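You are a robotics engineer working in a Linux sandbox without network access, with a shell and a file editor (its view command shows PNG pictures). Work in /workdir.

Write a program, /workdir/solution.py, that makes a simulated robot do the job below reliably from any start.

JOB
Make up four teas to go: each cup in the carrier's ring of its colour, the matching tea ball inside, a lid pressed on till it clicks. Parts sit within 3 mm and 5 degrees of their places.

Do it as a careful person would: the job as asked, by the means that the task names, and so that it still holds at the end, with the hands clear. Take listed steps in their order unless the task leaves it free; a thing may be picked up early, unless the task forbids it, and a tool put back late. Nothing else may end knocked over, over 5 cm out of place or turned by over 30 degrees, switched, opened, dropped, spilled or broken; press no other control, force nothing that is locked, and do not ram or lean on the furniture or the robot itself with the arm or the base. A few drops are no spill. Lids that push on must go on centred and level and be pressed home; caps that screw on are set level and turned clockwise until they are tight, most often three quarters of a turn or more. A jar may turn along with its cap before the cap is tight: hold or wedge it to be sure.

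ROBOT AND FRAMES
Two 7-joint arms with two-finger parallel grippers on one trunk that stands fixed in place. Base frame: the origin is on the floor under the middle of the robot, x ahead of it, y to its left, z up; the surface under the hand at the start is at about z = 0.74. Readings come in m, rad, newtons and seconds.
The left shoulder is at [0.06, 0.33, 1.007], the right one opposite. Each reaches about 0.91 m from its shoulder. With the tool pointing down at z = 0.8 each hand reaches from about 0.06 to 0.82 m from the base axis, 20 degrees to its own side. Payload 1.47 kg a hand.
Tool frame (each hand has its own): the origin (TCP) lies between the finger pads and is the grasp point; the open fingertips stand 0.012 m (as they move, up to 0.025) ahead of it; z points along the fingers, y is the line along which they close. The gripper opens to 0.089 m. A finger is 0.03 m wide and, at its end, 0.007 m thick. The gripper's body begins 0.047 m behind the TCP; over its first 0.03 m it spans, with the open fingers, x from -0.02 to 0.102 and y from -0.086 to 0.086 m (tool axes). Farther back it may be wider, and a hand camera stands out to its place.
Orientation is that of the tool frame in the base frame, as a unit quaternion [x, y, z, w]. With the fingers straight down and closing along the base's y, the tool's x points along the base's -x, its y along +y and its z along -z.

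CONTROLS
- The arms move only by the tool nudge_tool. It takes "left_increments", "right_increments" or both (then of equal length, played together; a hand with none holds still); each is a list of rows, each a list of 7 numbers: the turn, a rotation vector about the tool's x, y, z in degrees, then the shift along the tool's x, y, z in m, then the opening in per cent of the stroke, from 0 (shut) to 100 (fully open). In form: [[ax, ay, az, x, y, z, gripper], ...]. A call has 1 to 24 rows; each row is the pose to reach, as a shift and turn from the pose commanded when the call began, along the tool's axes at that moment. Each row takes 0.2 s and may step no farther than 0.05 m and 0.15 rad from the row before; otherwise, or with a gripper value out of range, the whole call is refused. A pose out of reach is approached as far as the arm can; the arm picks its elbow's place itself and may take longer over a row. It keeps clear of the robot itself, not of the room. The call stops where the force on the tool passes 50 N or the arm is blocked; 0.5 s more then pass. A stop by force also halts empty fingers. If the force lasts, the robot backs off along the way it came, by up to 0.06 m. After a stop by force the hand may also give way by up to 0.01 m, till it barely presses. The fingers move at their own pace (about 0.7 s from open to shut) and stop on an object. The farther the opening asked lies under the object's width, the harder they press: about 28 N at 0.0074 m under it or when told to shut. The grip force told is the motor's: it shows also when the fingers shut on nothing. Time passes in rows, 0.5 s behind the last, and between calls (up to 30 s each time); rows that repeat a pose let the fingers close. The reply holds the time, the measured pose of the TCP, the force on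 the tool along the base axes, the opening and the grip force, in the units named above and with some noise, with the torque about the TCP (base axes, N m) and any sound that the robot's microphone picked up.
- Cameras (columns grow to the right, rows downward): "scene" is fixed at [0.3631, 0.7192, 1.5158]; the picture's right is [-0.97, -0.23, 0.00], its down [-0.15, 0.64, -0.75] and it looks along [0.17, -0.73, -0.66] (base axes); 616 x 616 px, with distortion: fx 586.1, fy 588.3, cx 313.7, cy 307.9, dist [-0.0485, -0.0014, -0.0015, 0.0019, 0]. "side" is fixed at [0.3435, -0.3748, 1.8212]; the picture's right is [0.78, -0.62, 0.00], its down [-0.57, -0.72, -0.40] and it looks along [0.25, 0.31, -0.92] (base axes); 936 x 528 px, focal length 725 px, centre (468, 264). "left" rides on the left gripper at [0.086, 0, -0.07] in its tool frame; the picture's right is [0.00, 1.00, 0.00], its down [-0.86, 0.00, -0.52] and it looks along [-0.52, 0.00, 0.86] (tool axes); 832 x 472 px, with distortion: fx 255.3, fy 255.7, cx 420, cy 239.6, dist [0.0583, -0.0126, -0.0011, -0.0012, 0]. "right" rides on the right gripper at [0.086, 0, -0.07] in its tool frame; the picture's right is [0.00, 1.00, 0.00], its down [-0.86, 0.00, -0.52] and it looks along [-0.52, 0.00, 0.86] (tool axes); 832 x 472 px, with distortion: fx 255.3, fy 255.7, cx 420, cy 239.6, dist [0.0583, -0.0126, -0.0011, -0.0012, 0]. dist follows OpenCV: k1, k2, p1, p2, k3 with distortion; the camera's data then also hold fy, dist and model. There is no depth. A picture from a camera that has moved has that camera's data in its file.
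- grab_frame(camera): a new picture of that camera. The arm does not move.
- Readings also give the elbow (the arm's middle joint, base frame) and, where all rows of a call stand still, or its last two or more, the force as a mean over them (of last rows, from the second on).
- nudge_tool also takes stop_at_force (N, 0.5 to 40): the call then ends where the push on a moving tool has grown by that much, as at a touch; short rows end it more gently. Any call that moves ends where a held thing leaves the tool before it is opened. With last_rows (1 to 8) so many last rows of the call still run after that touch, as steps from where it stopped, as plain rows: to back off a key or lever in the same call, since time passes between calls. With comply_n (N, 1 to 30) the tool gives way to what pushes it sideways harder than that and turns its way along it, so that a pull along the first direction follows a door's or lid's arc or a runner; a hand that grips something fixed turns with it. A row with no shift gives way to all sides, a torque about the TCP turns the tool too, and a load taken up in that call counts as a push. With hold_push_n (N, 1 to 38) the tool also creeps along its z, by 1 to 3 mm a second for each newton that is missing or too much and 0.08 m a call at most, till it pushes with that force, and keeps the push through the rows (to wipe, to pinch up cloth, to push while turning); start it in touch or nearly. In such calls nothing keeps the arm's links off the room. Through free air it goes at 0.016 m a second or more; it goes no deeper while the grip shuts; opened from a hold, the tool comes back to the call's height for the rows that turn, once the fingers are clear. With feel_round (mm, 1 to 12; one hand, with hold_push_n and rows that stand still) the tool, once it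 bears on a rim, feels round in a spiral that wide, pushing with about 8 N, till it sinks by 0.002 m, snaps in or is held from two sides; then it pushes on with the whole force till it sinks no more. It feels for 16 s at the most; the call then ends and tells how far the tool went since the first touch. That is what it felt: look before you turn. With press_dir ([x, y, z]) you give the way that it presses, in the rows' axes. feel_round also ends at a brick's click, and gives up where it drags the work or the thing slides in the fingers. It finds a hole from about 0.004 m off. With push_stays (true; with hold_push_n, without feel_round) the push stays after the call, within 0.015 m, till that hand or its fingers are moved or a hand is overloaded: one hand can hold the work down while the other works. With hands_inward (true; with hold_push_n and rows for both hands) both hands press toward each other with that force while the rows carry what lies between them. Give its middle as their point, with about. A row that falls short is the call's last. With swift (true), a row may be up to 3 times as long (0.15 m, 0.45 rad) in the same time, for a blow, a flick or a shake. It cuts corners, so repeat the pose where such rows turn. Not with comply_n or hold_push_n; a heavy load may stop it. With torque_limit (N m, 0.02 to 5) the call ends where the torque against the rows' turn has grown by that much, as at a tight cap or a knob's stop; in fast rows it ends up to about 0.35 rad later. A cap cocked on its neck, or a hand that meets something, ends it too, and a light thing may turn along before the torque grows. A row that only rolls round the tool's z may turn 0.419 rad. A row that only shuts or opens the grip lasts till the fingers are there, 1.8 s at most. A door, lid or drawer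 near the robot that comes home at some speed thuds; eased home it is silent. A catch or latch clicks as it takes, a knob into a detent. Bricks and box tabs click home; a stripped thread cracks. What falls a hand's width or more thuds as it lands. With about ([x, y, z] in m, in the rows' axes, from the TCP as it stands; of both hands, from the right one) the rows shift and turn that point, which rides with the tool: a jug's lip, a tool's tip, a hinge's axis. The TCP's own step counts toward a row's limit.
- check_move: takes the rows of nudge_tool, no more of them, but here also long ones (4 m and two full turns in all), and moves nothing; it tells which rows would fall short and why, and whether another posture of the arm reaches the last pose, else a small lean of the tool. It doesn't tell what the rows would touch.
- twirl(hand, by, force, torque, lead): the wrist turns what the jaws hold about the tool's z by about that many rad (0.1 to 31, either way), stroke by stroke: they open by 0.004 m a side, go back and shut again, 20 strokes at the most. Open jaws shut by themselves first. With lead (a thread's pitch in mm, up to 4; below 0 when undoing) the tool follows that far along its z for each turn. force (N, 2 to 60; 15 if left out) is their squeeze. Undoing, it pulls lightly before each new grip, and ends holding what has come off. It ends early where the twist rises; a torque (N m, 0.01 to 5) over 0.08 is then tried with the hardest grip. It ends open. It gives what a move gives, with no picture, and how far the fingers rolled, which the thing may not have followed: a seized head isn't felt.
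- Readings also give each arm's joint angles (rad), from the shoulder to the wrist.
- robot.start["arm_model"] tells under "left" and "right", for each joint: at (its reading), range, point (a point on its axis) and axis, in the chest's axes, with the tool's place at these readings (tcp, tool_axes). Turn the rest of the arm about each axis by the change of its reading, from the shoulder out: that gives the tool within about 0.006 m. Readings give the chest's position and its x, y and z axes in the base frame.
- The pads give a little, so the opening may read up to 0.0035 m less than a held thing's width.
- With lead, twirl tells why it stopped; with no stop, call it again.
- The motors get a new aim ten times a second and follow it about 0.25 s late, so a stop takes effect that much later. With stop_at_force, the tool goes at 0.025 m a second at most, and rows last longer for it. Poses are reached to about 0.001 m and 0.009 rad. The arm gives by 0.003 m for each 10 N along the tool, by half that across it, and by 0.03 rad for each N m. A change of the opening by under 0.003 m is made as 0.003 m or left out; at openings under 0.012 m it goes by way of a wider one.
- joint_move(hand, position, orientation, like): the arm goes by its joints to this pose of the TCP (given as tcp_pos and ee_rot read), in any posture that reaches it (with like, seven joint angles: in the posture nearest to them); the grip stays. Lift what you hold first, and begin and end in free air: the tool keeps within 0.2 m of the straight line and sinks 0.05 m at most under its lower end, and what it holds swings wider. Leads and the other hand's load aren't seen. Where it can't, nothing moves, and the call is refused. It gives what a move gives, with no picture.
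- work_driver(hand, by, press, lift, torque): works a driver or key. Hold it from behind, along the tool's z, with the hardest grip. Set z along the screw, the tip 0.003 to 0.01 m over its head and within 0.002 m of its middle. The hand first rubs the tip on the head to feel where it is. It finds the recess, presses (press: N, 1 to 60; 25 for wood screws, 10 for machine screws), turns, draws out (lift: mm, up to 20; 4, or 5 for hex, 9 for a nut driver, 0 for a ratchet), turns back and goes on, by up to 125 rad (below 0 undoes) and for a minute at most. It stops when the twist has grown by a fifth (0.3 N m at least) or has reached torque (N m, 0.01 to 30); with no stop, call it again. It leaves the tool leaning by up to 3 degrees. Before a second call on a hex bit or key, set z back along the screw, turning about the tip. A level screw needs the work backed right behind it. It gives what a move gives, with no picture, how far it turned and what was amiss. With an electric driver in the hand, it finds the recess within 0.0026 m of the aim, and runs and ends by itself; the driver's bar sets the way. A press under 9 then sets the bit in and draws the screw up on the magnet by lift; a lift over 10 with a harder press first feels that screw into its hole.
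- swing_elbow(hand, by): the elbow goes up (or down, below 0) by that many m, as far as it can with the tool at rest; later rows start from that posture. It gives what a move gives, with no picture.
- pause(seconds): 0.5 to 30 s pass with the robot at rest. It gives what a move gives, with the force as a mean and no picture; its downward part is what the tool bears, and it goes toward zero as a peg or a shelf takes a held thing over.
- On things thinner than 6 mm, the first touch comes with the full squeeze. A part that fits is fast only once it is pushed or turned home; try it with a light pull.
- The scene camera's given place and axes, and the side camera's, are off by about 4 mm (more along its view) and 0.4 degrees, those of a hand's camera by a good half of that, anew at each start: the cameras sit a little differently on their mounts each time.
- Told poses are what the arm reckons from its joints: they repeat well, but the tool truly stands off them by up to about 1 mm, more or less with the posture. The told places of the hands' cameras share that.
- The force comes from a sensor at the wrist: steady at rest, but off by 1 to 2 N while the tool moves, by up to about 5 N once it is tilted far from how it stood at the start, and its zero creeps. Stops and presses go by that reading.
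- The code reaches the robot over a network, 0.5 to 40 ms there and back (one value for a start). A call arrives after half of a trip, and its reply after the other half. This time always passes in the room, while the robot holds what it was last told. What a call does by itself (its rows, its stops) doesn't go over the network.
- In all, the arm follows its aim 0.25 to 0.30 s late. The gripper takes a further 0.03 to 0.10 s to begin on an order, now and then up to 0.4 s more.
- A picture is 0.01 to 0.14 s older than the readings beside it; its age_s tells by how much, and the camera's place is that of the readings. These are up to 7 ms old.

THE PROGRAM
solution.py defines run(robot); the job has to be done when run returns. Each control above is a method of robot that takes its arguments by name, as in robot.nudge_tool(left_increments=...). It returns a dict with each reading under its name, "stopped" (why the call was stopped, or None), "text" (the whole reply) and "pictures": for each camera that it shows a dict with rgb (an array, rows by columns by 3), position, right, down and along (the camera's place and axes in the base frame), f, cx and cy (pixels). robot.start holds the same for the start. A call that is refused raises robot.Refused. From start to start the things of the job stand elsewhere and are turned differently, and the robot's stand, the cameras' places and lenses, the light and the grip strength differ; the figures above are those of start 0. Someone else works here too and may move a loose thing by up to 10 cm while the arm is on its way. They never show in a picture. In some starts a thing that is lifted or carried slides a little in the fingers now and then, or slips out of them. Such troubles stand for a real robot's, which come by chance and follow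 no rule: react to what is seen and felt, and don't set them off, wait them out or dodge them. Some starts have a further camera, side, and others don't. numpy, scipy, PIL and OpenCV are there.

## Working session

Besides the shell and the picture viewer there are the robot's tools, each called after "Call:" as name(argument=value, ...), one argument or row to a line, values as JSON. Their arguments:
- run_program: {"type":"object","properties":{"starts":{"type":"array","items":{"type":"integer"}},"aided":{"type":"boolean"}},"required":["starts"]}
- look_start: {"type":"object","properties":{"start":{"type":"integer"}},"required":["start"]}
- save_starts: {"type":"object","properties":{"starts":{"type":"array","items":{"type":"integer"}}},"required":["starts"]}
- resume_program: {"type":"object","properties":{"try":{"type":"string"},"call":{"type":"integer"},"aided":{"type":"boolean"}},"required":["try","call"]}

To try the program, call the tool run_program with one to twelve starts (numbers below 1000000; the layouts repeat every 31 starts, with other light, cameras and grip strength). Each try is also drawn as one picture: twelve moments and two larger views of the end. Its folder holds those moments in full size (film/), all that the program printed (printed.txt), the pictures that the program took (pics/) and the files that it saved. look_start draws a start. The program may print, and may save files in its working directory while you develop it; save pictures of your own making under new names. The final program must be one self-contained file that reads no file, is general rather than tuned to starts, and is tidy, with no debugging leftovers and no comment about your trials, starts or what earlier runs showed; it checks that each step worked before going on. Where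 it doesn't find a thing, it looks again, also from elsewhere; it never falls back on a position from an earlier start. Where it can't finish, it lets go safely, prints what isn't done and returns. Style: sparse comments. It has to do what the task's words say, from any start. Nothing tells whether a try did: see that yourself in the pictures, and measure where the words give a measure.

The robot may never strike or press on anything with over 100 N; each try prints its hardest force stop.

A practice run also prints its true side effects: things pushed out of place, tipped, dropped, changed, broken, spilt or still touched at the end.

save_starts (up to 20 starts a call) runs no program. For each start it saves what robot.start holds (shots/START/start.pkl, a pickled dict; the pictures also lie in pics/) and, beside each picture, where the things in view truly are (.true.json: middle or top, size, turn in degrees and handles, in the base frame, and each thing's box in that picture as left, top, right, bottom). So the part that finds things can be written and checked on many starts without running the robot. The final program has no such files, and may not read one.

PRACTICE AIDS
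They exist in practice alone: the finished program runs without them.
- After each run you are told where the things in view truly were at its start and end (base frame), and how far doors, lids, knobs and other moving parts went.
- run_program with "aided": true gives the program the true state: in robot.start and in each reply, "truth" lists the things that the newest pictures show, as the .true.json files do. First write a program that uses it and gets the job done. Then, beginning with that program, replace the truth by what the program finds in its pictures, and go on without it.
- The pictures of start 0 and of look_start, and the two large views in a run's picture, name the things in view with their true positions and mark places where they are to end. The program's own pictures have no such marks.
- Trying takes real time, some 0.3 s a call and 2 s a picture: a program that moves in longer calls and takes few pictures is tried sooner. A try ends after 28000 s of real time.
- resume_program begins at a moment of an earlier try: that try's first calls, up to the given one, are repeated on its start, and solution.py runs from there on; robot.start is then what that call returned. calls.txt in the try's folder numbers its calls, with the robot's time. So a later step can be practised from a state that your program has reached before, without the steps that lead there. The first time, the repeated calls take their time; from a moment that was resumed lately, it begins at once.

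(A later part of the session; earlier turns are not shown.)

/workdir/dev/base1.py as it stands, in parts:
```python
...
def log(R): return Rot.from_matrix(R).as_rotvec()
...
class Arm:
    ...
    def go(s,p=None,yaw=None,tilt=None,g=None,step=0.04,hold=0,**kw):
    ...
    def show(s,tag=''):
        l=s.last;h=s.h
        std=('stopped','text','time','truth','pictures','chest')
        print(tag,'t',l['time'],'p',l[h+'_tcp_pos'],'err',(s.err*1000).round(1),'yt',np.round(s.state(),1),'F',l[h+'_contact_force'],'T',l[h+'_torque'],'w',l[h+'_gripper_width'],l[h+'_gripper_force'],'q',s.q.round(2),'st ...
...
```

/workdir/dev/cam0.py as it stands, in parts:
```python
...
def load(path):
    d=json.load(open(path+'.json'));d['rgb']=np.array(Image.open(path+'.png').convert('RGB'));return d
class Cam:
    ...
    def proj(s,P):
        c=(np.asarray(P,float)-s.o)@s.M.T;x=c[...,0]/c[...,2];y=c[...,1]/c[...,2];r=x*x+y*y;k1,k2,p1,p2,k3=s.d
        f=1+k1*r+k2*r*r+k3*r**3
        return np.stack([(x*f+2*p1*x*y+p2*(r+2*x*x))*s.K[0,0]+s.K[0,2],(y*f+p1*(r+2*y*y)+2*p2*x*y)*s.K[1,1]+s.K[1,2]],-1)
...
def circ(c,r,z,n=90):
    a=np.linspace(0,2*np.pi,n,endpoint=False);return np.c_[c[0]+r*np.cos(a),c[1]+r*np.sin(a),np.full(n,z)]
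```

View /tmp/m.png

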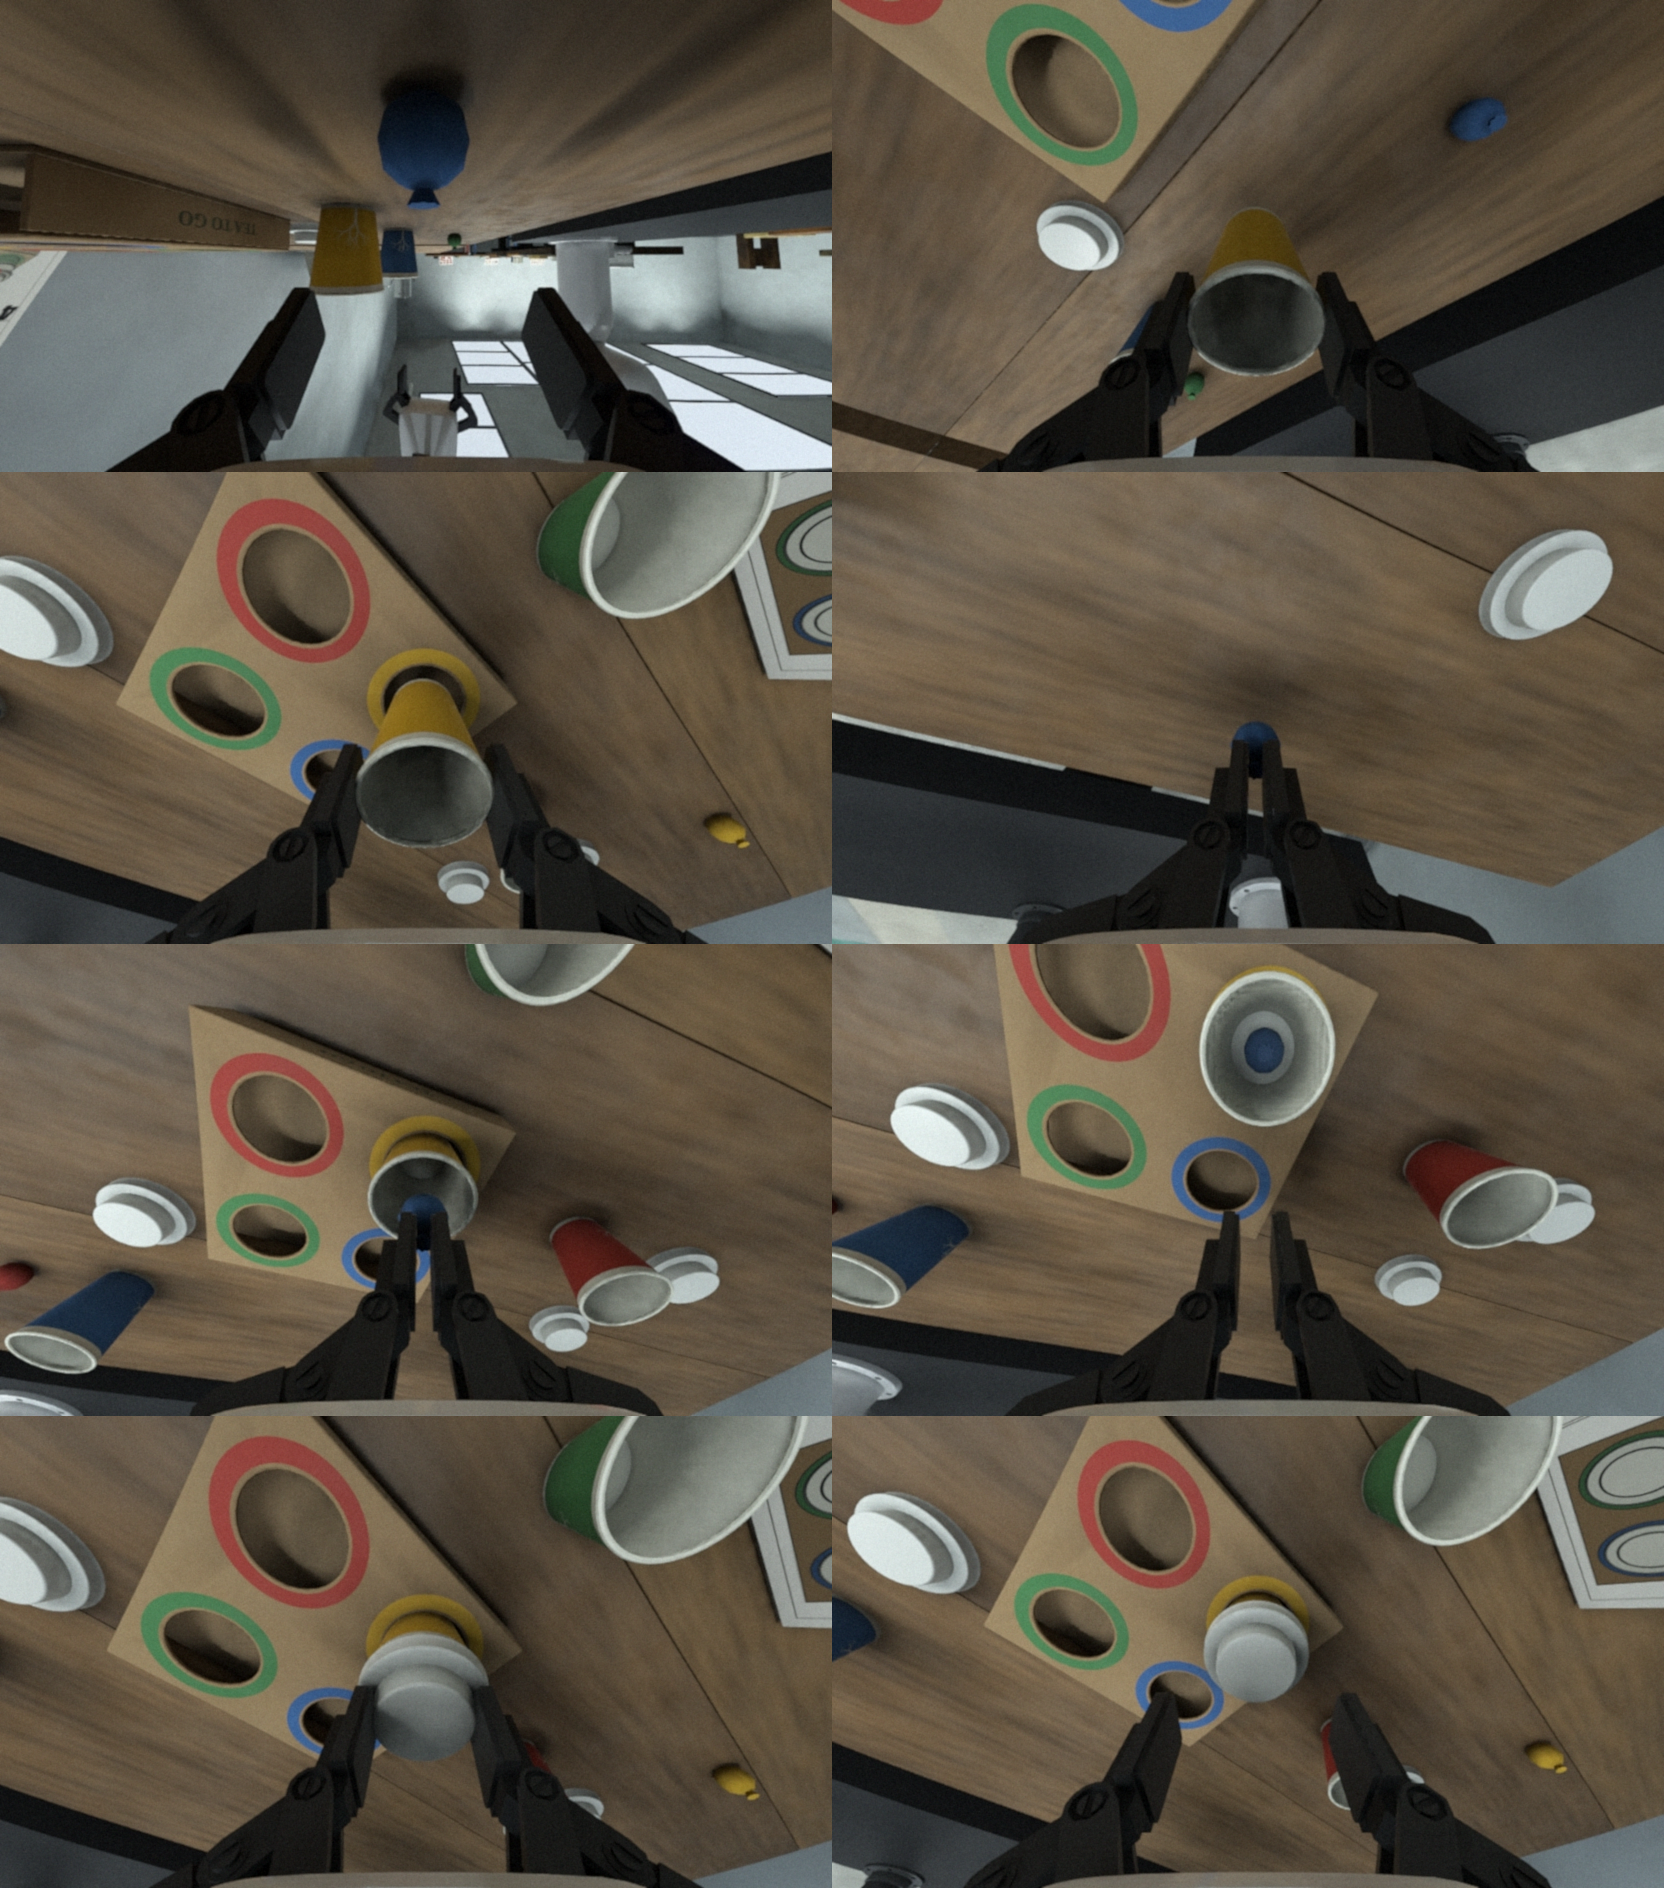

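```bash
cd /workdir; cat > /tmp/a.py <<'E'
import sys;sys.path.insert(0,'/workdir/dev')
from cam0 import *
P='/workdir/runs/004_start0/pics/'
def plane(c,o,ur,vr,res,gain=1):
    d=np.array(o)-c.o;d[2]=0;d/=np.linalg.norm(d);u=np.array([-d[1],d[0],0]);v=[0,0,-1]
    U,V=np.meshgrid(np.arange(*ur,res),np.arange(*vr,res))
    uv=c.proj(np.array(o)+U[...,None]*np.array(u)+V[...,None]*np.array(v)).astype(np.float32)
    t=cv2.remap(c.rgb,uv[...,0],uv[...,1],cv2.INTER_CUBIC)
    t=(255*(t/255.)**gain).astype(np.uint8)
    for a in np.arange(np.ceil(ur[0]*200),ur[1]*200):
        i=int(round((a/200-ur[0])/res));cv2.line(t,(i,0),(i,9999),(255,0,0) if a==0 else (0,160,255),1)
    for a in np.arange(np.ceil(vr[0]*200),vr[1]*200):
        i=int(round((a/200-vr[0])/res));cv2.line(t,(0,i),(9999,i),(255,0,0) if a==0 else (0,160,255),1)
    return t
c=Cam(load(P+'006_right'));print(c.o)
a=plane(c,[0.415,-0.173,0.74],(-0.02,0.02),(-0.035,0.005),0.00005,0.6)[:800,:800]
b=plane(c,[0.478,-0.023,0.74],(-0.04,0.04),(-0.077,0.003),0.0001,0.6)[:800,:800]
def over(path,circs,half,s):
    c=Cam(load(path));ctr=c.proj([*circs[0][0],circs[0][2]]).astype(int);x0,y0=ctr-half
    M=np.array([[s,0,-x0*s],[0,s,-y0*s]],float)
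    t=cv2.warpAffine(c.rgb,M,(2*half*s,2*half*s),flags=cv2.INTER_CUBIC);t=(255*(t/255.)**0.7).astype(np.uint8)
    for cc,r,z in circs:
        for p in (c.proj(circ(cc,r,z,60))-[x0,y0])*s: cv2.circle(t,tuple(np.round(p).astype(int).tolist()),1,(255,0,0),-1)
    return t
l=[0.562,0.111]
d=over('/workdir/runs/002_start0/pics/009_left',[(l,0.0345,0.749),(l,0.0345,0.74),(l,0.024,0.762),(l,0.024,0.749)],80,5)
l=[0.702,-0.0965]
e=over(P+'052_right',[(l,0.031,0.815),(l,0.028,0.816),(l,0.02,0.749),(l,0.013,0.761)],100,4)
Image.fromarray(np.vstack([np.hstack([a,b]),np.hstack([d,e])])).save('/tmp/m.png')
E
python3 /tmp/a.py
```

```text
[ 0.4151 -0.2467  0.7845]
```

View /tmp/m.png

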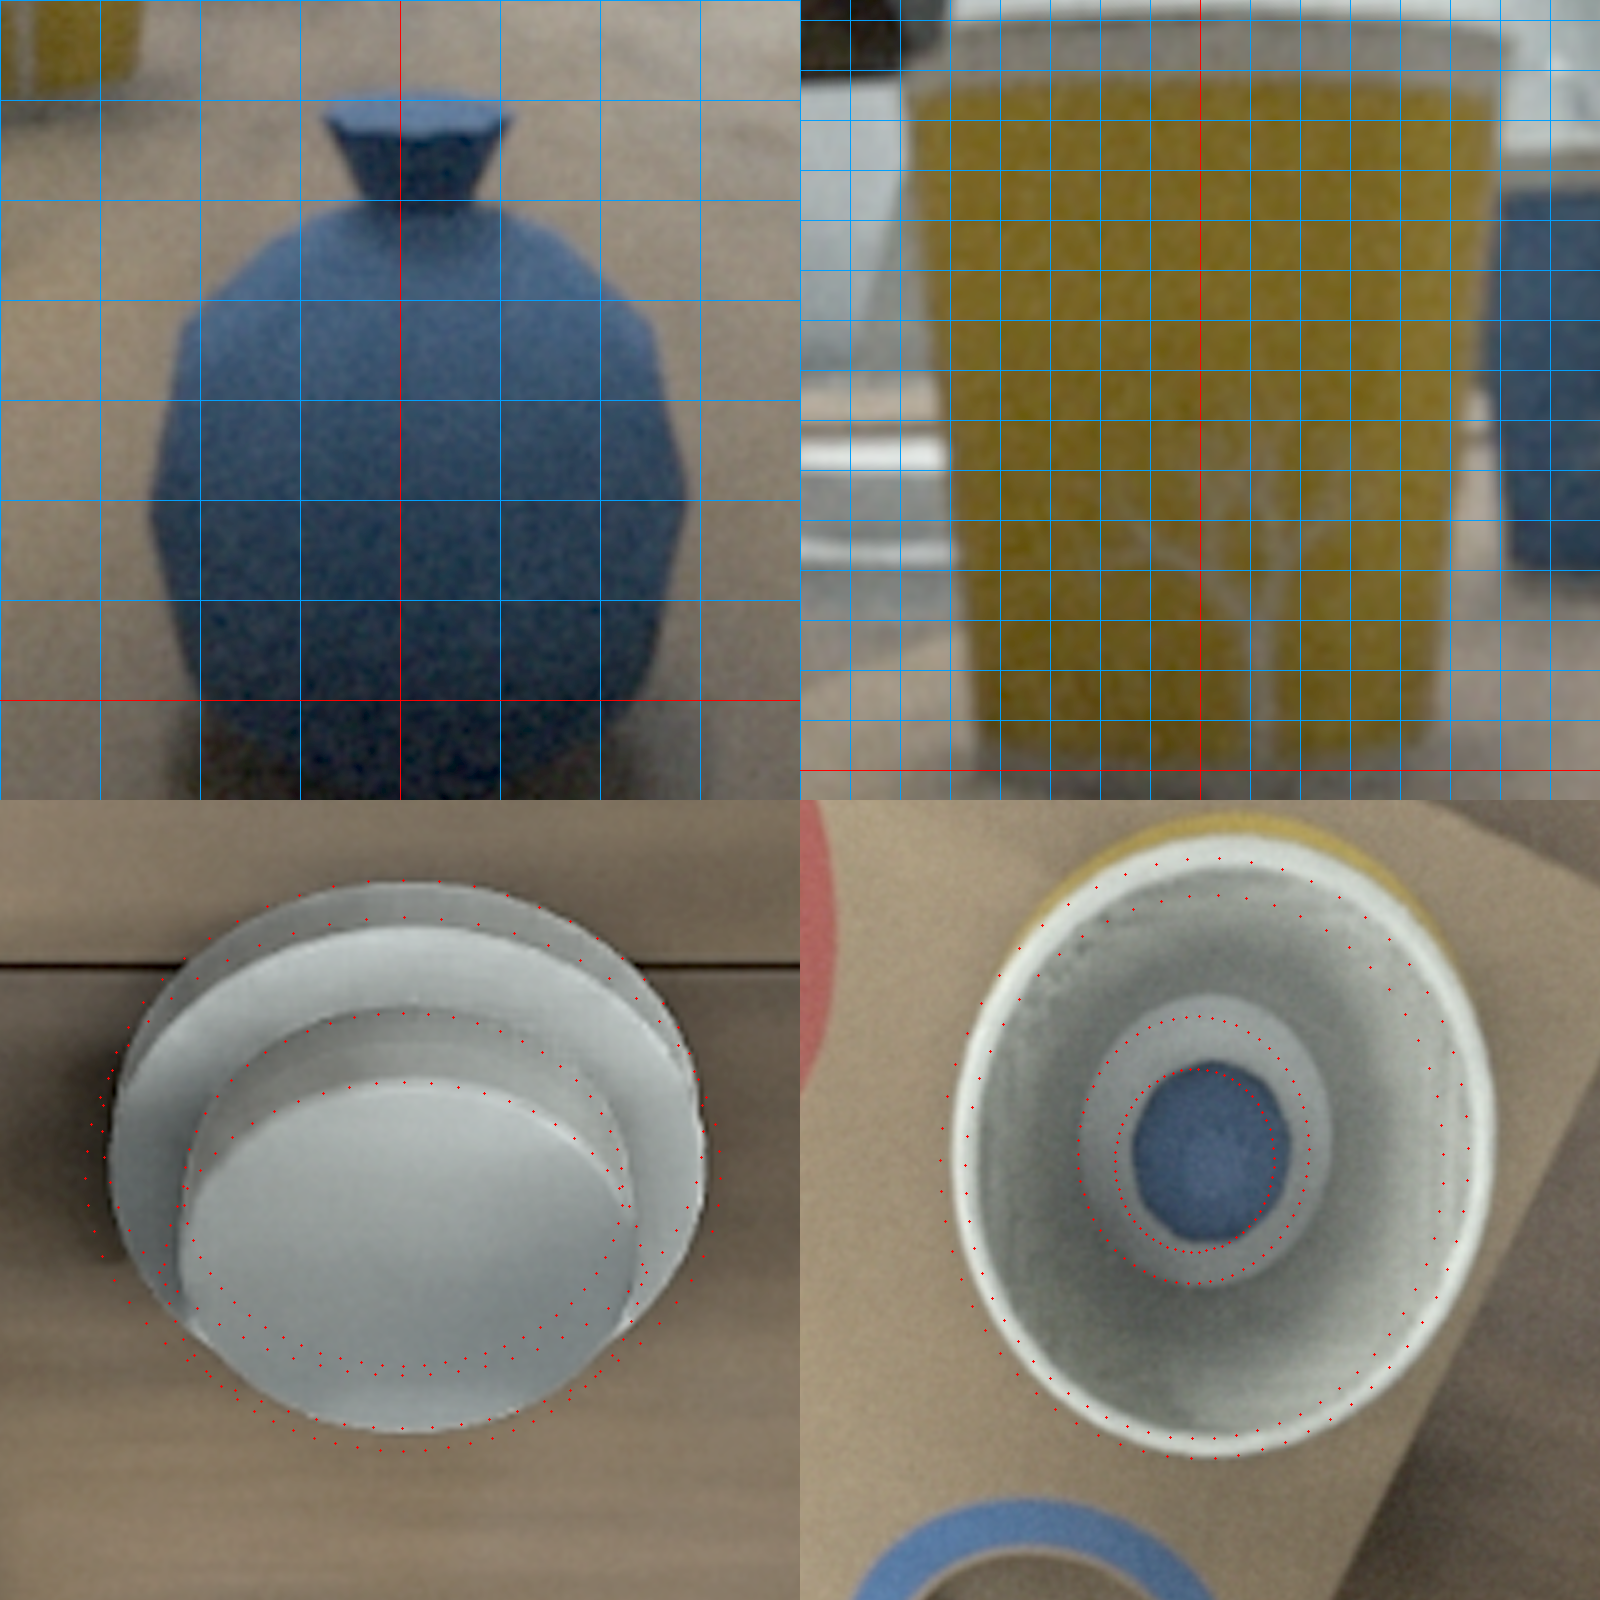

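```bash
cd /workdir
cat dev/base1.py > solution.py; cat >> solution.py <<'E'
def wd(A):
    c=A.p-0.247*A.R[:,2];v=np.r_[A.sh,1.007]-c;h=v@A.R[:,2];rho=np.linalg.norm(v-h*A.R[:,2]);return round(float(np.hypot(rho-0.076,h)),4)
def run(robot):
    R=Arm(robot,'right')
    az=-12;u=np.array([np.cos(np.radians(az)),np.sin(np.radians(az))])
    def P(d,z): return [*(R.sh+d*u),z]
    R.go(P(0.5,0.95),yaw=180+az)
    for t,ds,z in ((0,(0.68,0.70,0.71,0.72,0.73),0.85),(15,(0.75,0.76,0.77,0.78,0.79),0.85),(55,(0.84,0.86,0.87,0.88,0.89,0.90),0.83)):
        R.go(P(0.65,z),tilt=t)
        for d in ds:
            dd=R.R.T@(np.array(P(d,z))-R.p)
            c=robot.check_move(right_increments=[[0,0,0,*map(float,dd),100]])['text']
            R.go(P(d,z),yaw=180+az,tilt=t);R.show(f'{t} {d} {wd(R)}');print('     ',c, R.last['right_elbow'])
            print('     ',[l for l in R.last['text'].split('\n') if not l.startswith(('left_','right_','chest','time'))])
    robot.grab_frame(camera='scene')
    R.go(P(0.5,0.9),tilt=0);R.show()
    r=robot.swing_elbow(hand='right',by=0.2);print(r['text'])
E
```

```text
(no output)
```

Call:
run_program(
  starts=[0],
  aided=true,
)

```text
start 0: the program ran to its end; ended at 33 s after 39 calls; force stops 0; side effects: none; picture: runs/005_start0/film.png
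truly, at the start (base frame, m): red cup middle [0.669, -0.268, 0.776], turned -21.0 degrees; red tea ball middle [0.44, 0.236, 0.754], turned -98.0 degrees; yellow cup middle [0.478, -0.023, 0.776], turned -119.0 degrees; yellow tea ball middle [0.81, -0.438, 0.754], turned 157.0 degrees; green cup middle [0.833, -0.098, 0.776], turned -167.0 degrees; green tea ball middle [0.355, 0.208, 0.754], turned 143.0 degrees; blue cup middle [0.449, 0.141, 0.776], turned -112.0 degrees; blue tea ball middle [0.415, -0.173, 0.754], turned -81.0 degrees; cup lid middle [0.754, 0.338, 0.751], turned 12.0 degrees; cup lid middle [0.54, -0.338, 0.751], turned -71.0 degrees; cup lid middle [0.562, 0.111, 0.751], turned -91.0 degrees; cup lid middle [0.662, -0.392, 0.751], turned -99.0 degrees; cup carrier middle [0.655, -0.05, 0.758], turned -90.0 degrees
truly, at the end (base frame, m): red cup middle [0.669, -0.268, 0.776], turned -21.0 degrees; red tea ball middle [0.44, 0.236, 0.754], turned -98.0 degrees; yellow cup middle [0.478, -0.023, 0.776], turned -119.0 degrees; yellow tea ball middle [0.81, -0.438, 0.754], turned 157.0 degrees; green cup middle [0.833, -0.098, 0.776], turned -167.0 degrees; green tea ball middle [0.355, 0.208, 0.754], turned 143.0 degrees; blue cup middle [0.449, 0.141, 0.776], turned -112.0 degrees; blue tea ball middle [0.415, -0.173, 0.754], turned -81.0 degrees; cup lid middle [0.754, 0.338, 0.751], turned 12.0 degrees; cup lid middle [0.54, -0.338, 0.751], turned -71.0 degrees; cup lid middle [0.562, 0.111, 0.751], turned -91.0 degrees; cup lid middle [0.662, -0.392, 0.751], turned -99.0 degrees; cup carrier middle [0.655, -0.05, 0.758], turned -90.0 degrees
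0.4239, 0.9851]
      ["right joints allow a turn about the tool's z of: [3.316, -3.491]"]
55 0.89 0.6461 t 27.9 p [0.9252, -0.5138, 0.8295] err [-5.4  1.2 -0.5] yt [168.1  54.9] F [0.0, -0.2, -1.8] T [-0.04, -0.25, 0.06] w 0.0887 0.1 q [-0.37  1.58  0.73  0.41 -1.07  0.32  0.35] stop None {'right hand out of reach, approached as far as the arm can': 'row 1 (row 1: the arm is stretched; short by 0.007 m and 0.0 rad)'}
      right hand would fall short: row 1 (row 1: the arm is stretched; short by 0.007 m and 0.0 rad; no clear posture reaches the last pose from here) [0.345, -0.4038, 0.965]
      ['right hand out of reach, approached as far as the arm can: row 1 (row 1: the arm is stretched; short by 0.007 m and 0.0 rad)', "right joints allow a turn about the tool's z of: [2.793, -3.316]"]
55 0.9 0.6464 t 28.7 p [0.9256, -0.5137, 0.8299] err [-14.7   3.4  -0.1] yt [168.1  54.9] F [-0.2, -0.3, -2.0] T [-0.05, -0.29, 0.07] w 0.0887 0.1 q [-0.34  1.61  0.73  0.35 -1.01  0.33  0.29] stop None {'right hand out of reach, approached as far as the arm can': 'row 1 (row 1: the arm is stretched; short by 0.015 m and 0.0 rad)'}
      right hand would fall short: row 1 (row 1: the arm is stretched; short by 0.015 m and 0.0 rad; no clear posture reaches the last pose from here) [0.346, -0.3959, 0.9571]
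      ['right hand out of reach, approached as far as the arm can: row 1 (row 1: the arm is stretched; short by 0.015 m and 0.0 rad)', "right joints allow a turn about the tool's z of: [2.967, -3.316]"]
 t 31.8 p [0.5483, -0.4341, 0.8999] err [-0.8 -0.1 -0.1] yt [168.    0.3] F [-0.2, 0.1, -0.2] T [-0.01, -0.02, -0.01] w 0.0887 0.0 q [-1.42  0.64  1.41  2.   -0.71  1.13  0.5 ] stop None {}
time: 33.1
left_tcp_pos: [0.4606, 0.0419, 0.9938]
left_ee_rot: [0.0, 1.0, 0.0, 0.0]
left_contact_force: [0.1, 0.3, 0.2]
left_torque: [-0.03, 0.01, 0.01]
left_gripper_width: 0.0887
left_gripper_force: 0.2
left_joint angles: [0.414, 0.065, 0.215, 1.888, -0.014, 1.19, -2.508]
left_elbow: [0.1201, 0.2921, 1.296]
right_tcp_pos: [0.5497, -0.4336, 0.9002]
right_ee_rot: [0.995, -0.104, 0.001, 0.001]
right_contact_force: [-0.2, 0.4, -0.1]
right_torque: [-0.06, -0.04, 0.01]
right_gripper_width: 0.0887
right_gripper_force: 0.1
right_joint angles: [-1.042, 0.265, 0.887, 2.023, -0.253, 0.962, 0.183]
right_elbow: [0.1501, -0.4039, 1.2809]
right hand out of reach, approached as far as the arm can: row 1
chest position: [0.0, 0.0, 1.0071]
chest axes: [[1.0, 0.0, 0.0], [0.0, 1.0, 0.0], [0.0, 0.0, 1.0]]
```

```bash
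cd /workdir; sed -e 's/ F \[.*w 0.0887 [0-9.]*//' -e "s/'right joints allow[^]]*\]\"*//" runs/005_start0/printed.txt | cut -c1-330
```

```text
0 0.68 0.6097 t 7.7 p [0.7244, -0.4718, 0.8513] err [-0.7 -0.4  1.3] yt [1.68e+02 1.00e-01] q [-0.54  0.95  0.6   1.08 -0.5   1.24  0.22] stop None {}
      every row is in reach [0.3011, -0.44, 1.143]
      ["right joints allow a turn about the tool's z of: [3.142, -3.491]"]
0 0.7 0.6296 t 8.7 p [0.7447, -0.4748, 0.8488] err [-0.   0.7 -1.2] yt [1.681e+02 1.000e-01] q [-0.46  1.06  0.57  0.87 -0.51  1.32  0.19] stop None {}
      every row is in reach [0.321, -0.428, 1.113]
      ["right joints allow a turn about the tool's z of: [3.142, -3.316]"]
0 0.71 0.6397 t 9.4 p [0.7543, -0.4777, 0.8508] err [-0.2 -0.1  0.8] yt [1.68e+02 1.00e-01] q [-0.41  1.13  0.56  0.72 -0.51  1.39  0.16] stop None {}
      every row is in reach [0.331, -0.4179, 1.0921]
      ["right joints allow a turn about the tool's z of: [2.967, -3.316]"]
0 0.72 0.6482 t 10.5 p [0.7624, -0.4788, 0.8497] err [-1.9  0.9 -0.3] yt [167.8   0. ] q [-0.31  1.26  0.51  0.43 -0.48  1.5   0.1 ] stop None {}
      every row is in reach [0.347, -0.396, 1.0519]
      ["right joints allow a turn about the tool's z of: [0.0, -0.175]"]
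0 0.73 0.6486 t 11.2 p [0.7622, -0.4795, 0.8492] err [-11.8   2.3  -0.8] yt [ 1.678e+02 -1.000e-01] q [-0.3   1.28  0.51  0.39 -0.48  1.52  0.09] stop None {'right hand out of reach, approached as far as the arm can': 'row 1 (row 1: the arm is stretched; short by 0.014 m and 0.0 rad)'}
      right hand would fall short: row 1 (row 1: the arm is stretched; short by 0.014 m and 0.0 rad; no clear posture reaches the last pose from here; it does with the tool turned by [-0.052, -0.262, 0.0] rad about the base axes) [0.348, -0.394, 1.047]
      ['right hand out of reach, approached as far as the arm can: row 1 (row 1: the arm is stretched; short by 0.014 m and 0.0 rad)', "right joints allow a turn about the tool's z of: [2.967, -3.142]"]
15 0.75 0.6155 t 14.7 p [0.7933, -0.4864, 0.8502] err [-0.3 -0.5  0.2] yt [168.  15.] q [-0.54  1.04  0.64  1.01 -0.65  0.99  0.27] stop None {}
      every row is in reach [0.311, -0.4439, 1.1182]
      ["right joints allow a turn about the tool's z of: [3.142, -3.316]"]
15 0.76 0.6259 t 15.6 p [0.8031, -0.4884, 0.8496] err [-0.3 -0.4 -0.4] yt [168.   14.9] q [-0.5   1.09  0.63  0.91 -0.64  1.03  0.24] stop None {}
      every row is in reach [0.3201, -0.438, 1.1041]
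      ["right joints allow a turn about the tool's z of: [2.967, -3.316]"]
15 0.77 0.6358 t 16.5 p [0.8134, -0.4897, 0.8508] err [0.2 0.4 0.8] yt [168.  15.] q [-0.45  1.16  0.62  0.77 -0.64  1.08  0.21] stop None {}
      every row is in reach [0.33, -0.4271, 1.0851]
      ["right joints allow a turn about the tool's z of: [2.967, -3.316]"]
15 0.78 0.646 t 17.3 p [0.8233, -0.4926, 0.8499] err [ 0.3 -0.4 -0.1] yt [168.  15.] q [-0.38  1.26  0.61  0.55 -0.62  1.16  0.15] stop None {}
      every row is in reach [0.3428, -0.409, 1.0561]
      ["right joints allow a turn about the tool's z of: [2.967, -3.142]"]
15 0.79 0.648 t 18.0 p [0.8257, -0.4946, 0.852] err [-7.  -0.3  2. ] yt [168.2  15.3] q [-0.3   1.36  0.59  0.32 -0.6   1.25  0.09] stop None {'right hand out of reach, approached as far as the arm can': 'row 1 (row 1: the arm is stretched; short by 0.007 m and 0.0 rad)'}
      right hand would fall short: row 1 (row 1: the arm is stretched; short by 0.007 m and 0.0 rad; no clear posture reaches the last pose from here; it does with the tool turned by [-0.052, -0.262, 0.0] rad about the base axes) [0.3511, -0.3889, 1.0249]
      ['right hand out of reach, approached as far as the arm can: row 1 (row 1: the arm is stretched; short by 0.007 m and 0.0 rad)', "right joints allow a turn about the tool's z of: [2.967, -3.142]"]
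55 0.84 0.6015 t 23.5 p [0.8811, -0.506, 0.8306] err [-0.5 -1.4  0.6] yt [167.9  55.2] q [-0.5   1.23  0.41  0.98 -1.44  0.1   1.04] stop None {}
      every row is in reach [0.3261, -0.4532, 1.0609]
      ["right joints allow a turn about the tool's z of: [4.014, -4.014]"]
55 0.86 0.621 t 24.4 p [0.9005, -0.5082, 0.8296] err [-0.7  0.6 -0.4] yt [167.9  55. ] q [-0.5   1.34  0.51  0.83 -1.31  0.17  0.81] stop None {}
      every row is in reach [0.3321, -0.448, 1.0308]
      ["right joints allow a turn about the tool's z of: [3.665, -3.84]"]
55 0.87 0.6316 t 25.3 p [0.9111, -0.5107, 0.8303] err [0.1 0.2 0.3] yt [167.8  55.1] q [-0.47  1.41  0.58  0.72 -1.24  0.22  0.66] stop None {}
      every row is in reach [0.3371, -0.439, 1.0099]
      ["right joints allow a turn about the tool's z of: [3.665, -3.665]"]
55 0.88 0.6411 t 26.3 p [0.9202, -0.5135, 0.8294] err [-0.6 -0.5 -0.6] yt [168.4  55.1] q [-0.43  1.5   0.67  0.56 -1.15  0.27  0.48] stop None {}
      every row is in reach [0.3421, -0.4239, 0.9851]
      ["right joints allow a turn about the tool's z of: [3.316, -3.491]"]
55 0.89 0.6461 t 27.9 p [0.9252, -0.5138, 0.8295] err [-5.4  1.2 -0.5] yt [168.1  54.9] q [-0.37  1.58  0.73  0.41 -1.07  0.32  0.35] stop None {'right hand out of reach, approached as far as the arm can': 'row 1 (row 1: the arm is stretched; short by 0.007 m and 0.0 rad)'}
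      right hand would fall short: row 1 (row 1: the arm is stretched; short by 0.007 m and 0.0 rad; no clear posture reaches the last pose from here) [0.345, -0.4038, 0.965]
      ['right hand out of reach, approached as far as the arm can: row 1 (row 1: the arm is stretched; short by 0.007 m and 0.0 rad)', "right joints allow a turn about the tool's z of: [2.793, -3.316]"]
55 0.9 0.6464 t 28.7 p [0.9256, -0.5137, 0.8299] err [-14.7   3.4  -0.1] yt [168.1  54.9] q [-0.34  1.61  0.73  0.35 -1.01  0.33  0.29] stop None {'right hand out of reach, approached as far as the arm can': 'row 1 (row 1: the arm is stretched; short by 0.015 m and 0.0 rad)'}
      right hand would fall short: row 1 (row 1: the arm is stretched; short by 0.015 m and 0.0 rad; no clear posture reaches the last pose from here) [0.346, -0.3959, 0.9571]
      ['right hand out of reach, approached as far as the arm can: row 1 (row 1: the arm is stretched; short by 0.015 m and 0.0 rad)', "right joints allow a turn about the tool's z of: [2.967, -3.316]"]
 t 31.8 p [0.5483, -0.4341, 0.8999] err [-0.8 -0.1 -0.1] yt [168.    0.3] q [-1.42  0.64  1.41  2.   -0.71  1.13  0.5 ] stop None {}
time: 33.1
left_tcp_pos: [0.4606, 0.0419, 0.9938]
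left_ee_rot: [0.0, 1.0, 0.0, 0.0]
left_contact_force: [0.1, 0.3, 0.2]
left_torque: [-0.03, 0.01, 0.01]
left_gripper_width: 0.0887
left_gripper_force: 0.2
left_joint angles: [0.414, 0.065, 0.215, 1.888, -0.014, 1.19, -2.508]
left_elbow: [0.1201, 0.2921, 1.296]
right_tcp_pos: [0.5497, -0.4336, 0.9002]
right_ee_rot: [0.995, -0.104, 0.001, 0.001]
right_contact_force: [-0.2, 0.4, -0.1]
right_torque: [-0.06, -0.04, 0.01]
right_gripper_width: 0.0887
right_gripper_force: 0.1
right_joint angles: [-1.042, 0.265, 0.887, 2.023, -0.253, 0.962, 0.183]
right_elbow: [0.1501, -0.4039, 1.2809]
right hand out of reach, approached as far as the arm can: row 1
chest position: [0.0, 0.0, 1.0071]
chest axes: [[1.0, 0.0, 0.0], [0.0, 1.0, 0.0], [0.0, 0.0, 1.0]]
```

```bash
cd /workdir
python3 -c "import matplotlib; print(matplotlib.__version__)"; cat > /tmp/a.py <<'E'
import sys,pickle,glob;sys.path.insert(0,'/workdir/dev')
from cam0 import *
COL={'red':(255,0,0),'green':(0,170,0),'blue':(0,0,255),'yellow':(220,200,0),'white':(0,0,0),'table':(200,100,200),'carrier':(0,200,200)}
W=np.full((900,1800,3),255,np.uint8)
rng=np.random.default_rng(0)
for s in range(20):
    d=pickle.load(open(f'shots/{s}/start.pkl','rb'))
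    for cn,p in d['pictures'].items():
        c=Cam(p);T=json.load(open(f'shots/{s}/pics/000_{cn}.true.json'))['things'];im=cv2.GaussianBlur(c.rgb.astype(np.float32),(0,0),0.8)
        S=[]
        for t in T:
            n=t['name'].split();x=np.array(t['centre'])
            if 'ball' in n:S.append((n[0],x+rng.normal(0,0.004,(12,3))))
            if n[1:]==['cup']:
                v=c.o-x;a=np.arctan2(v[1],v[0])+rng.uniform(-1,1,12);S.append((n[0],x+np.c_[0.026*np.cos(a),0.026*np.sin(a),rng.uniform(-.02,.02,12)]))
                S.append(('white',circ(x,0.02,0.812,8)))
            if 'lid' in n:S.append(('white',circ(x,0.018,0.762,6)));S.append(('table',circ(x,0.06,0.74,10)))
            if 'carrier' in n:
                for k,o in dict(red=(1,1),yellow=(1,-1),green=(-1,1),blue=(-1,-1)).items():S.append((k,circ(x[:2]+0.047*np.array(o),0.0335,0.776,8)))
                S.append(('carrier',circ(x,0.015,0.776,8)))
        px={}
        for k,P in S:
            uv=c.proj(P).round().astype(int);ok=(uv>=0).all(1)&(uv[:,0]<im.shape[1])&(uv[:,1]<im.shape[0]);v=im[uv[ok,1],uv[ok,0]];px.setdefault(k,[]).append(v[v.max(1)>35])
        px={k:np.concatenate(v) for k,v in px.items()}
        lc=lambda v:np.c_[np.log((v[:,0]+4)/(v[:,1]+4)),np.log((v[:,2]+4)/(v[:,1]+4))]
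        if 'table' not in px or not len(px['table']):continue
        tm=np.median(lc(px['table']),0)
        if cn=='left':print(s,tm.round(2),np.median(px['table'],0).round(),np.median(lc(px['white']),0).round(2),np.median(px['white'],0).round())
        for k,v in px.items():
            for j,off in enumerate((0,tm-[0.22,-0.32])):
                for a,b in lc(v)-off: cv2.circle(W,(int(400+900*j+a*300),int(330-b*300)),1,COL[k],-1)
for j in (0,1):
    for g in np.arange(-1,1.6,0.5):cv2.line(W,(int(400+900*j+g*300),0),(int(400+900*j+g*300),900),(180,180,180));cv2.line(W,(0,int(330+g*300)),(1800,int(330+g*300)),(180,180,180))
Image.fromarray(W).save('/tmp/m.png')
E
python3 /tmp/a.py
```

```text
0 [ 0.15 -0.24] [91. 77. 59.] [-0.06 -0.05] [132. 140. 133.]
1 [ 0.2  -0.25] [96. 78. 60.] [-0.02 -0.04] [137. 140. 133.]
2 [ 0.19 -0.28] [115.  94.  69.] [-0.02 -0.09] [155. 157. 142.]
3 [ 0.21 -0.3 ] [132. 107.  78.] [ 0.  -0.1] [194. 192. 171.]
4 [ 0.14 -0.17] [101.  87.  72.] [-0.07  0.04] [200. 215. 227.]
5 [ 0.22 -0.24] [124. 100.  76.] [ 0.01 -0.05] [175. 172. 161.]
6 [ 0.22 -0.25] [109.  86.  66.] [ 0.   -0.04] [164. 165. 158.]
7 [ 0.18 -0.24] [110.  91.  71.] [-0.03 -0.05] [160. 163. 155.]
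8 [ 0.19 -0.17] [112.  91.  76.] [-0.02  0.02] [158. 160. 163.]
9 [ 0.17 -0.23] [123. 104.  82.] [-0.03 -0.05] [174. 180. 171.]
10 [ 0.17 -0.21] [124. 103.  83.] [-0.03 -0.02] [174. 180. 176.]
11 [ 0.21 -0.28] [116.  94.  69.] [-0.   -0.07] [164. 164. 152.]
12 [ 0.22 -0.22] [113.  93.  70.] [ 0.02 -0.05] [146. 141. 130.]
13 [ 0.13 -0.22] [106.  93.  74.] [-0.06 -0.04] [152. 160. 154.]
14 [ 0.2  -0.24] [95. 78. 61.] [-0.01 -0.05] [139. 142. 135.]
15 [ 0.17 -0.23] [121. 100.  78.] [-0.03 -0.05] [156. 162. 154.]
16 [ 0.14 -0.24] [166. 144. 112.] [-0.05 -0.04] [222. 235. 223.]
17 [ 0.21 -0.21] [114.  92.  75.] [ 0.   -0.02] [171. 169. 168.]
18 [ 0.18 -0.23] [100.  82.  64.] [-0.03 -0.04] [153. 158. 151.]
19 [ 0.22 -0.27] [129. 107.  81.] [ 0.01 -0.09] [187. 184. 168.]Traceback (most recent call last):
  File "<string>", line 1, in <module>
    import matplotlib; print(matplotlib.__version__)
    ^^^^^^^^^^^^^^^^^
ModuleNotFoundError: No module named 'matplotlib'
```

View /tmp/m.png

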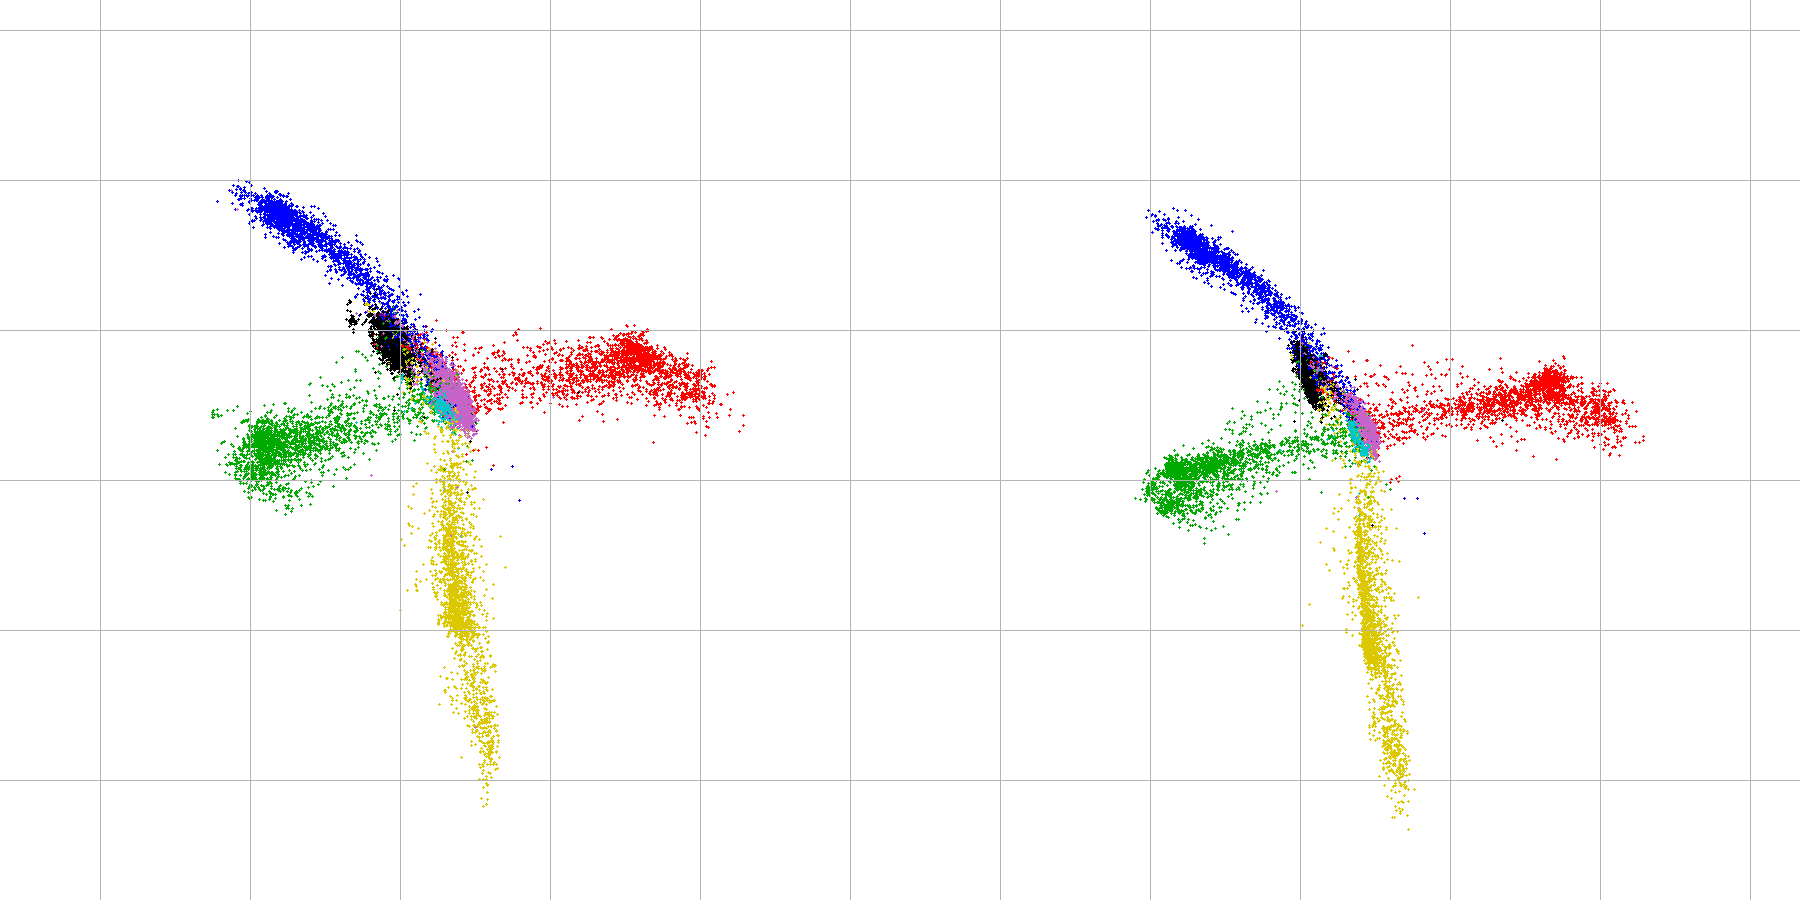

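```bash
cd /workdir; cat > /tmp/a.py <<'E'
import sys,pickle,glob;sys.path.insert(0,'/workdir/dev')
from cam0 import *
PRO=np.array([[0,0],[-.21,.19],[.62,.15],[-.6,-.17],[-.55,.6],[.03,-.62]],np.float32)
PAL=np.array([[120,80,40],[255,255,255],[255,0,0],[0,200,0],[0,60,255],[255,230,0],[0,0,0]],np.uint8)
def lab(rgb):
    im=cv2.GaussianBlur(rgb.astype(np.float32),(0,0),1.0);L=np.log(im+4);ab=np.dstack([L[...,0]-L[...,1],L[...,2]-L[...,1]]);V=im.max(2)
    s=ab[::4,::4][V[::4,::4]>50];w=np.array([.19,-.25])
    for r in (.16,.1,.08): w=np.median(s[np.linalg.norm(s-w,axis=1)<r],0)
    ab=ab-w
    l=np.argmin(((ab[:,:,None]-PRO)**2).sum(-1),-1);l[(V<45)&(l<2)]=6;l[V<22]=6
    return l
P='/workdir/runs/004_start0/pics/'
ims=[load(P+n+'_right')['rgb'] for n in ('023','046','063')]+[pickle.load(open(f'shots/{s}/start.pkl','rb'))['pictures'][c]['rgb'] for s,c in ((4,'left'),(8,'right'),(16,'left'))]
r=[]
for im in ims:
    im=cv2.resize(im,(832,472)) ;r.append(np.hstack([cv2.resize(im,(480,272)),cv2.resize(PAL[lab(im)],(480,272),interpolation=cv2.INTER_AREA)]))
Image.fromarray(np.hstack([np.vstack(r[:3]),np.vstack(r[3:])])).save('/tmp/m.png')
print(set((p['rgb'].shape,round(p['f']),tuple(np.round(p.get('dist',[0]),2)[:2])) for s in range(20) for c,p in pickle.load(open(f'shots/{s}/start.pkl','rb'))['pictures'].items() if c in('left','right')))
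E
python3 /tmp/a.py | sed 's/np.float64//g'
```

```text
{((472, 832, 3), 255, ((0.06), (-0.01)))}
```

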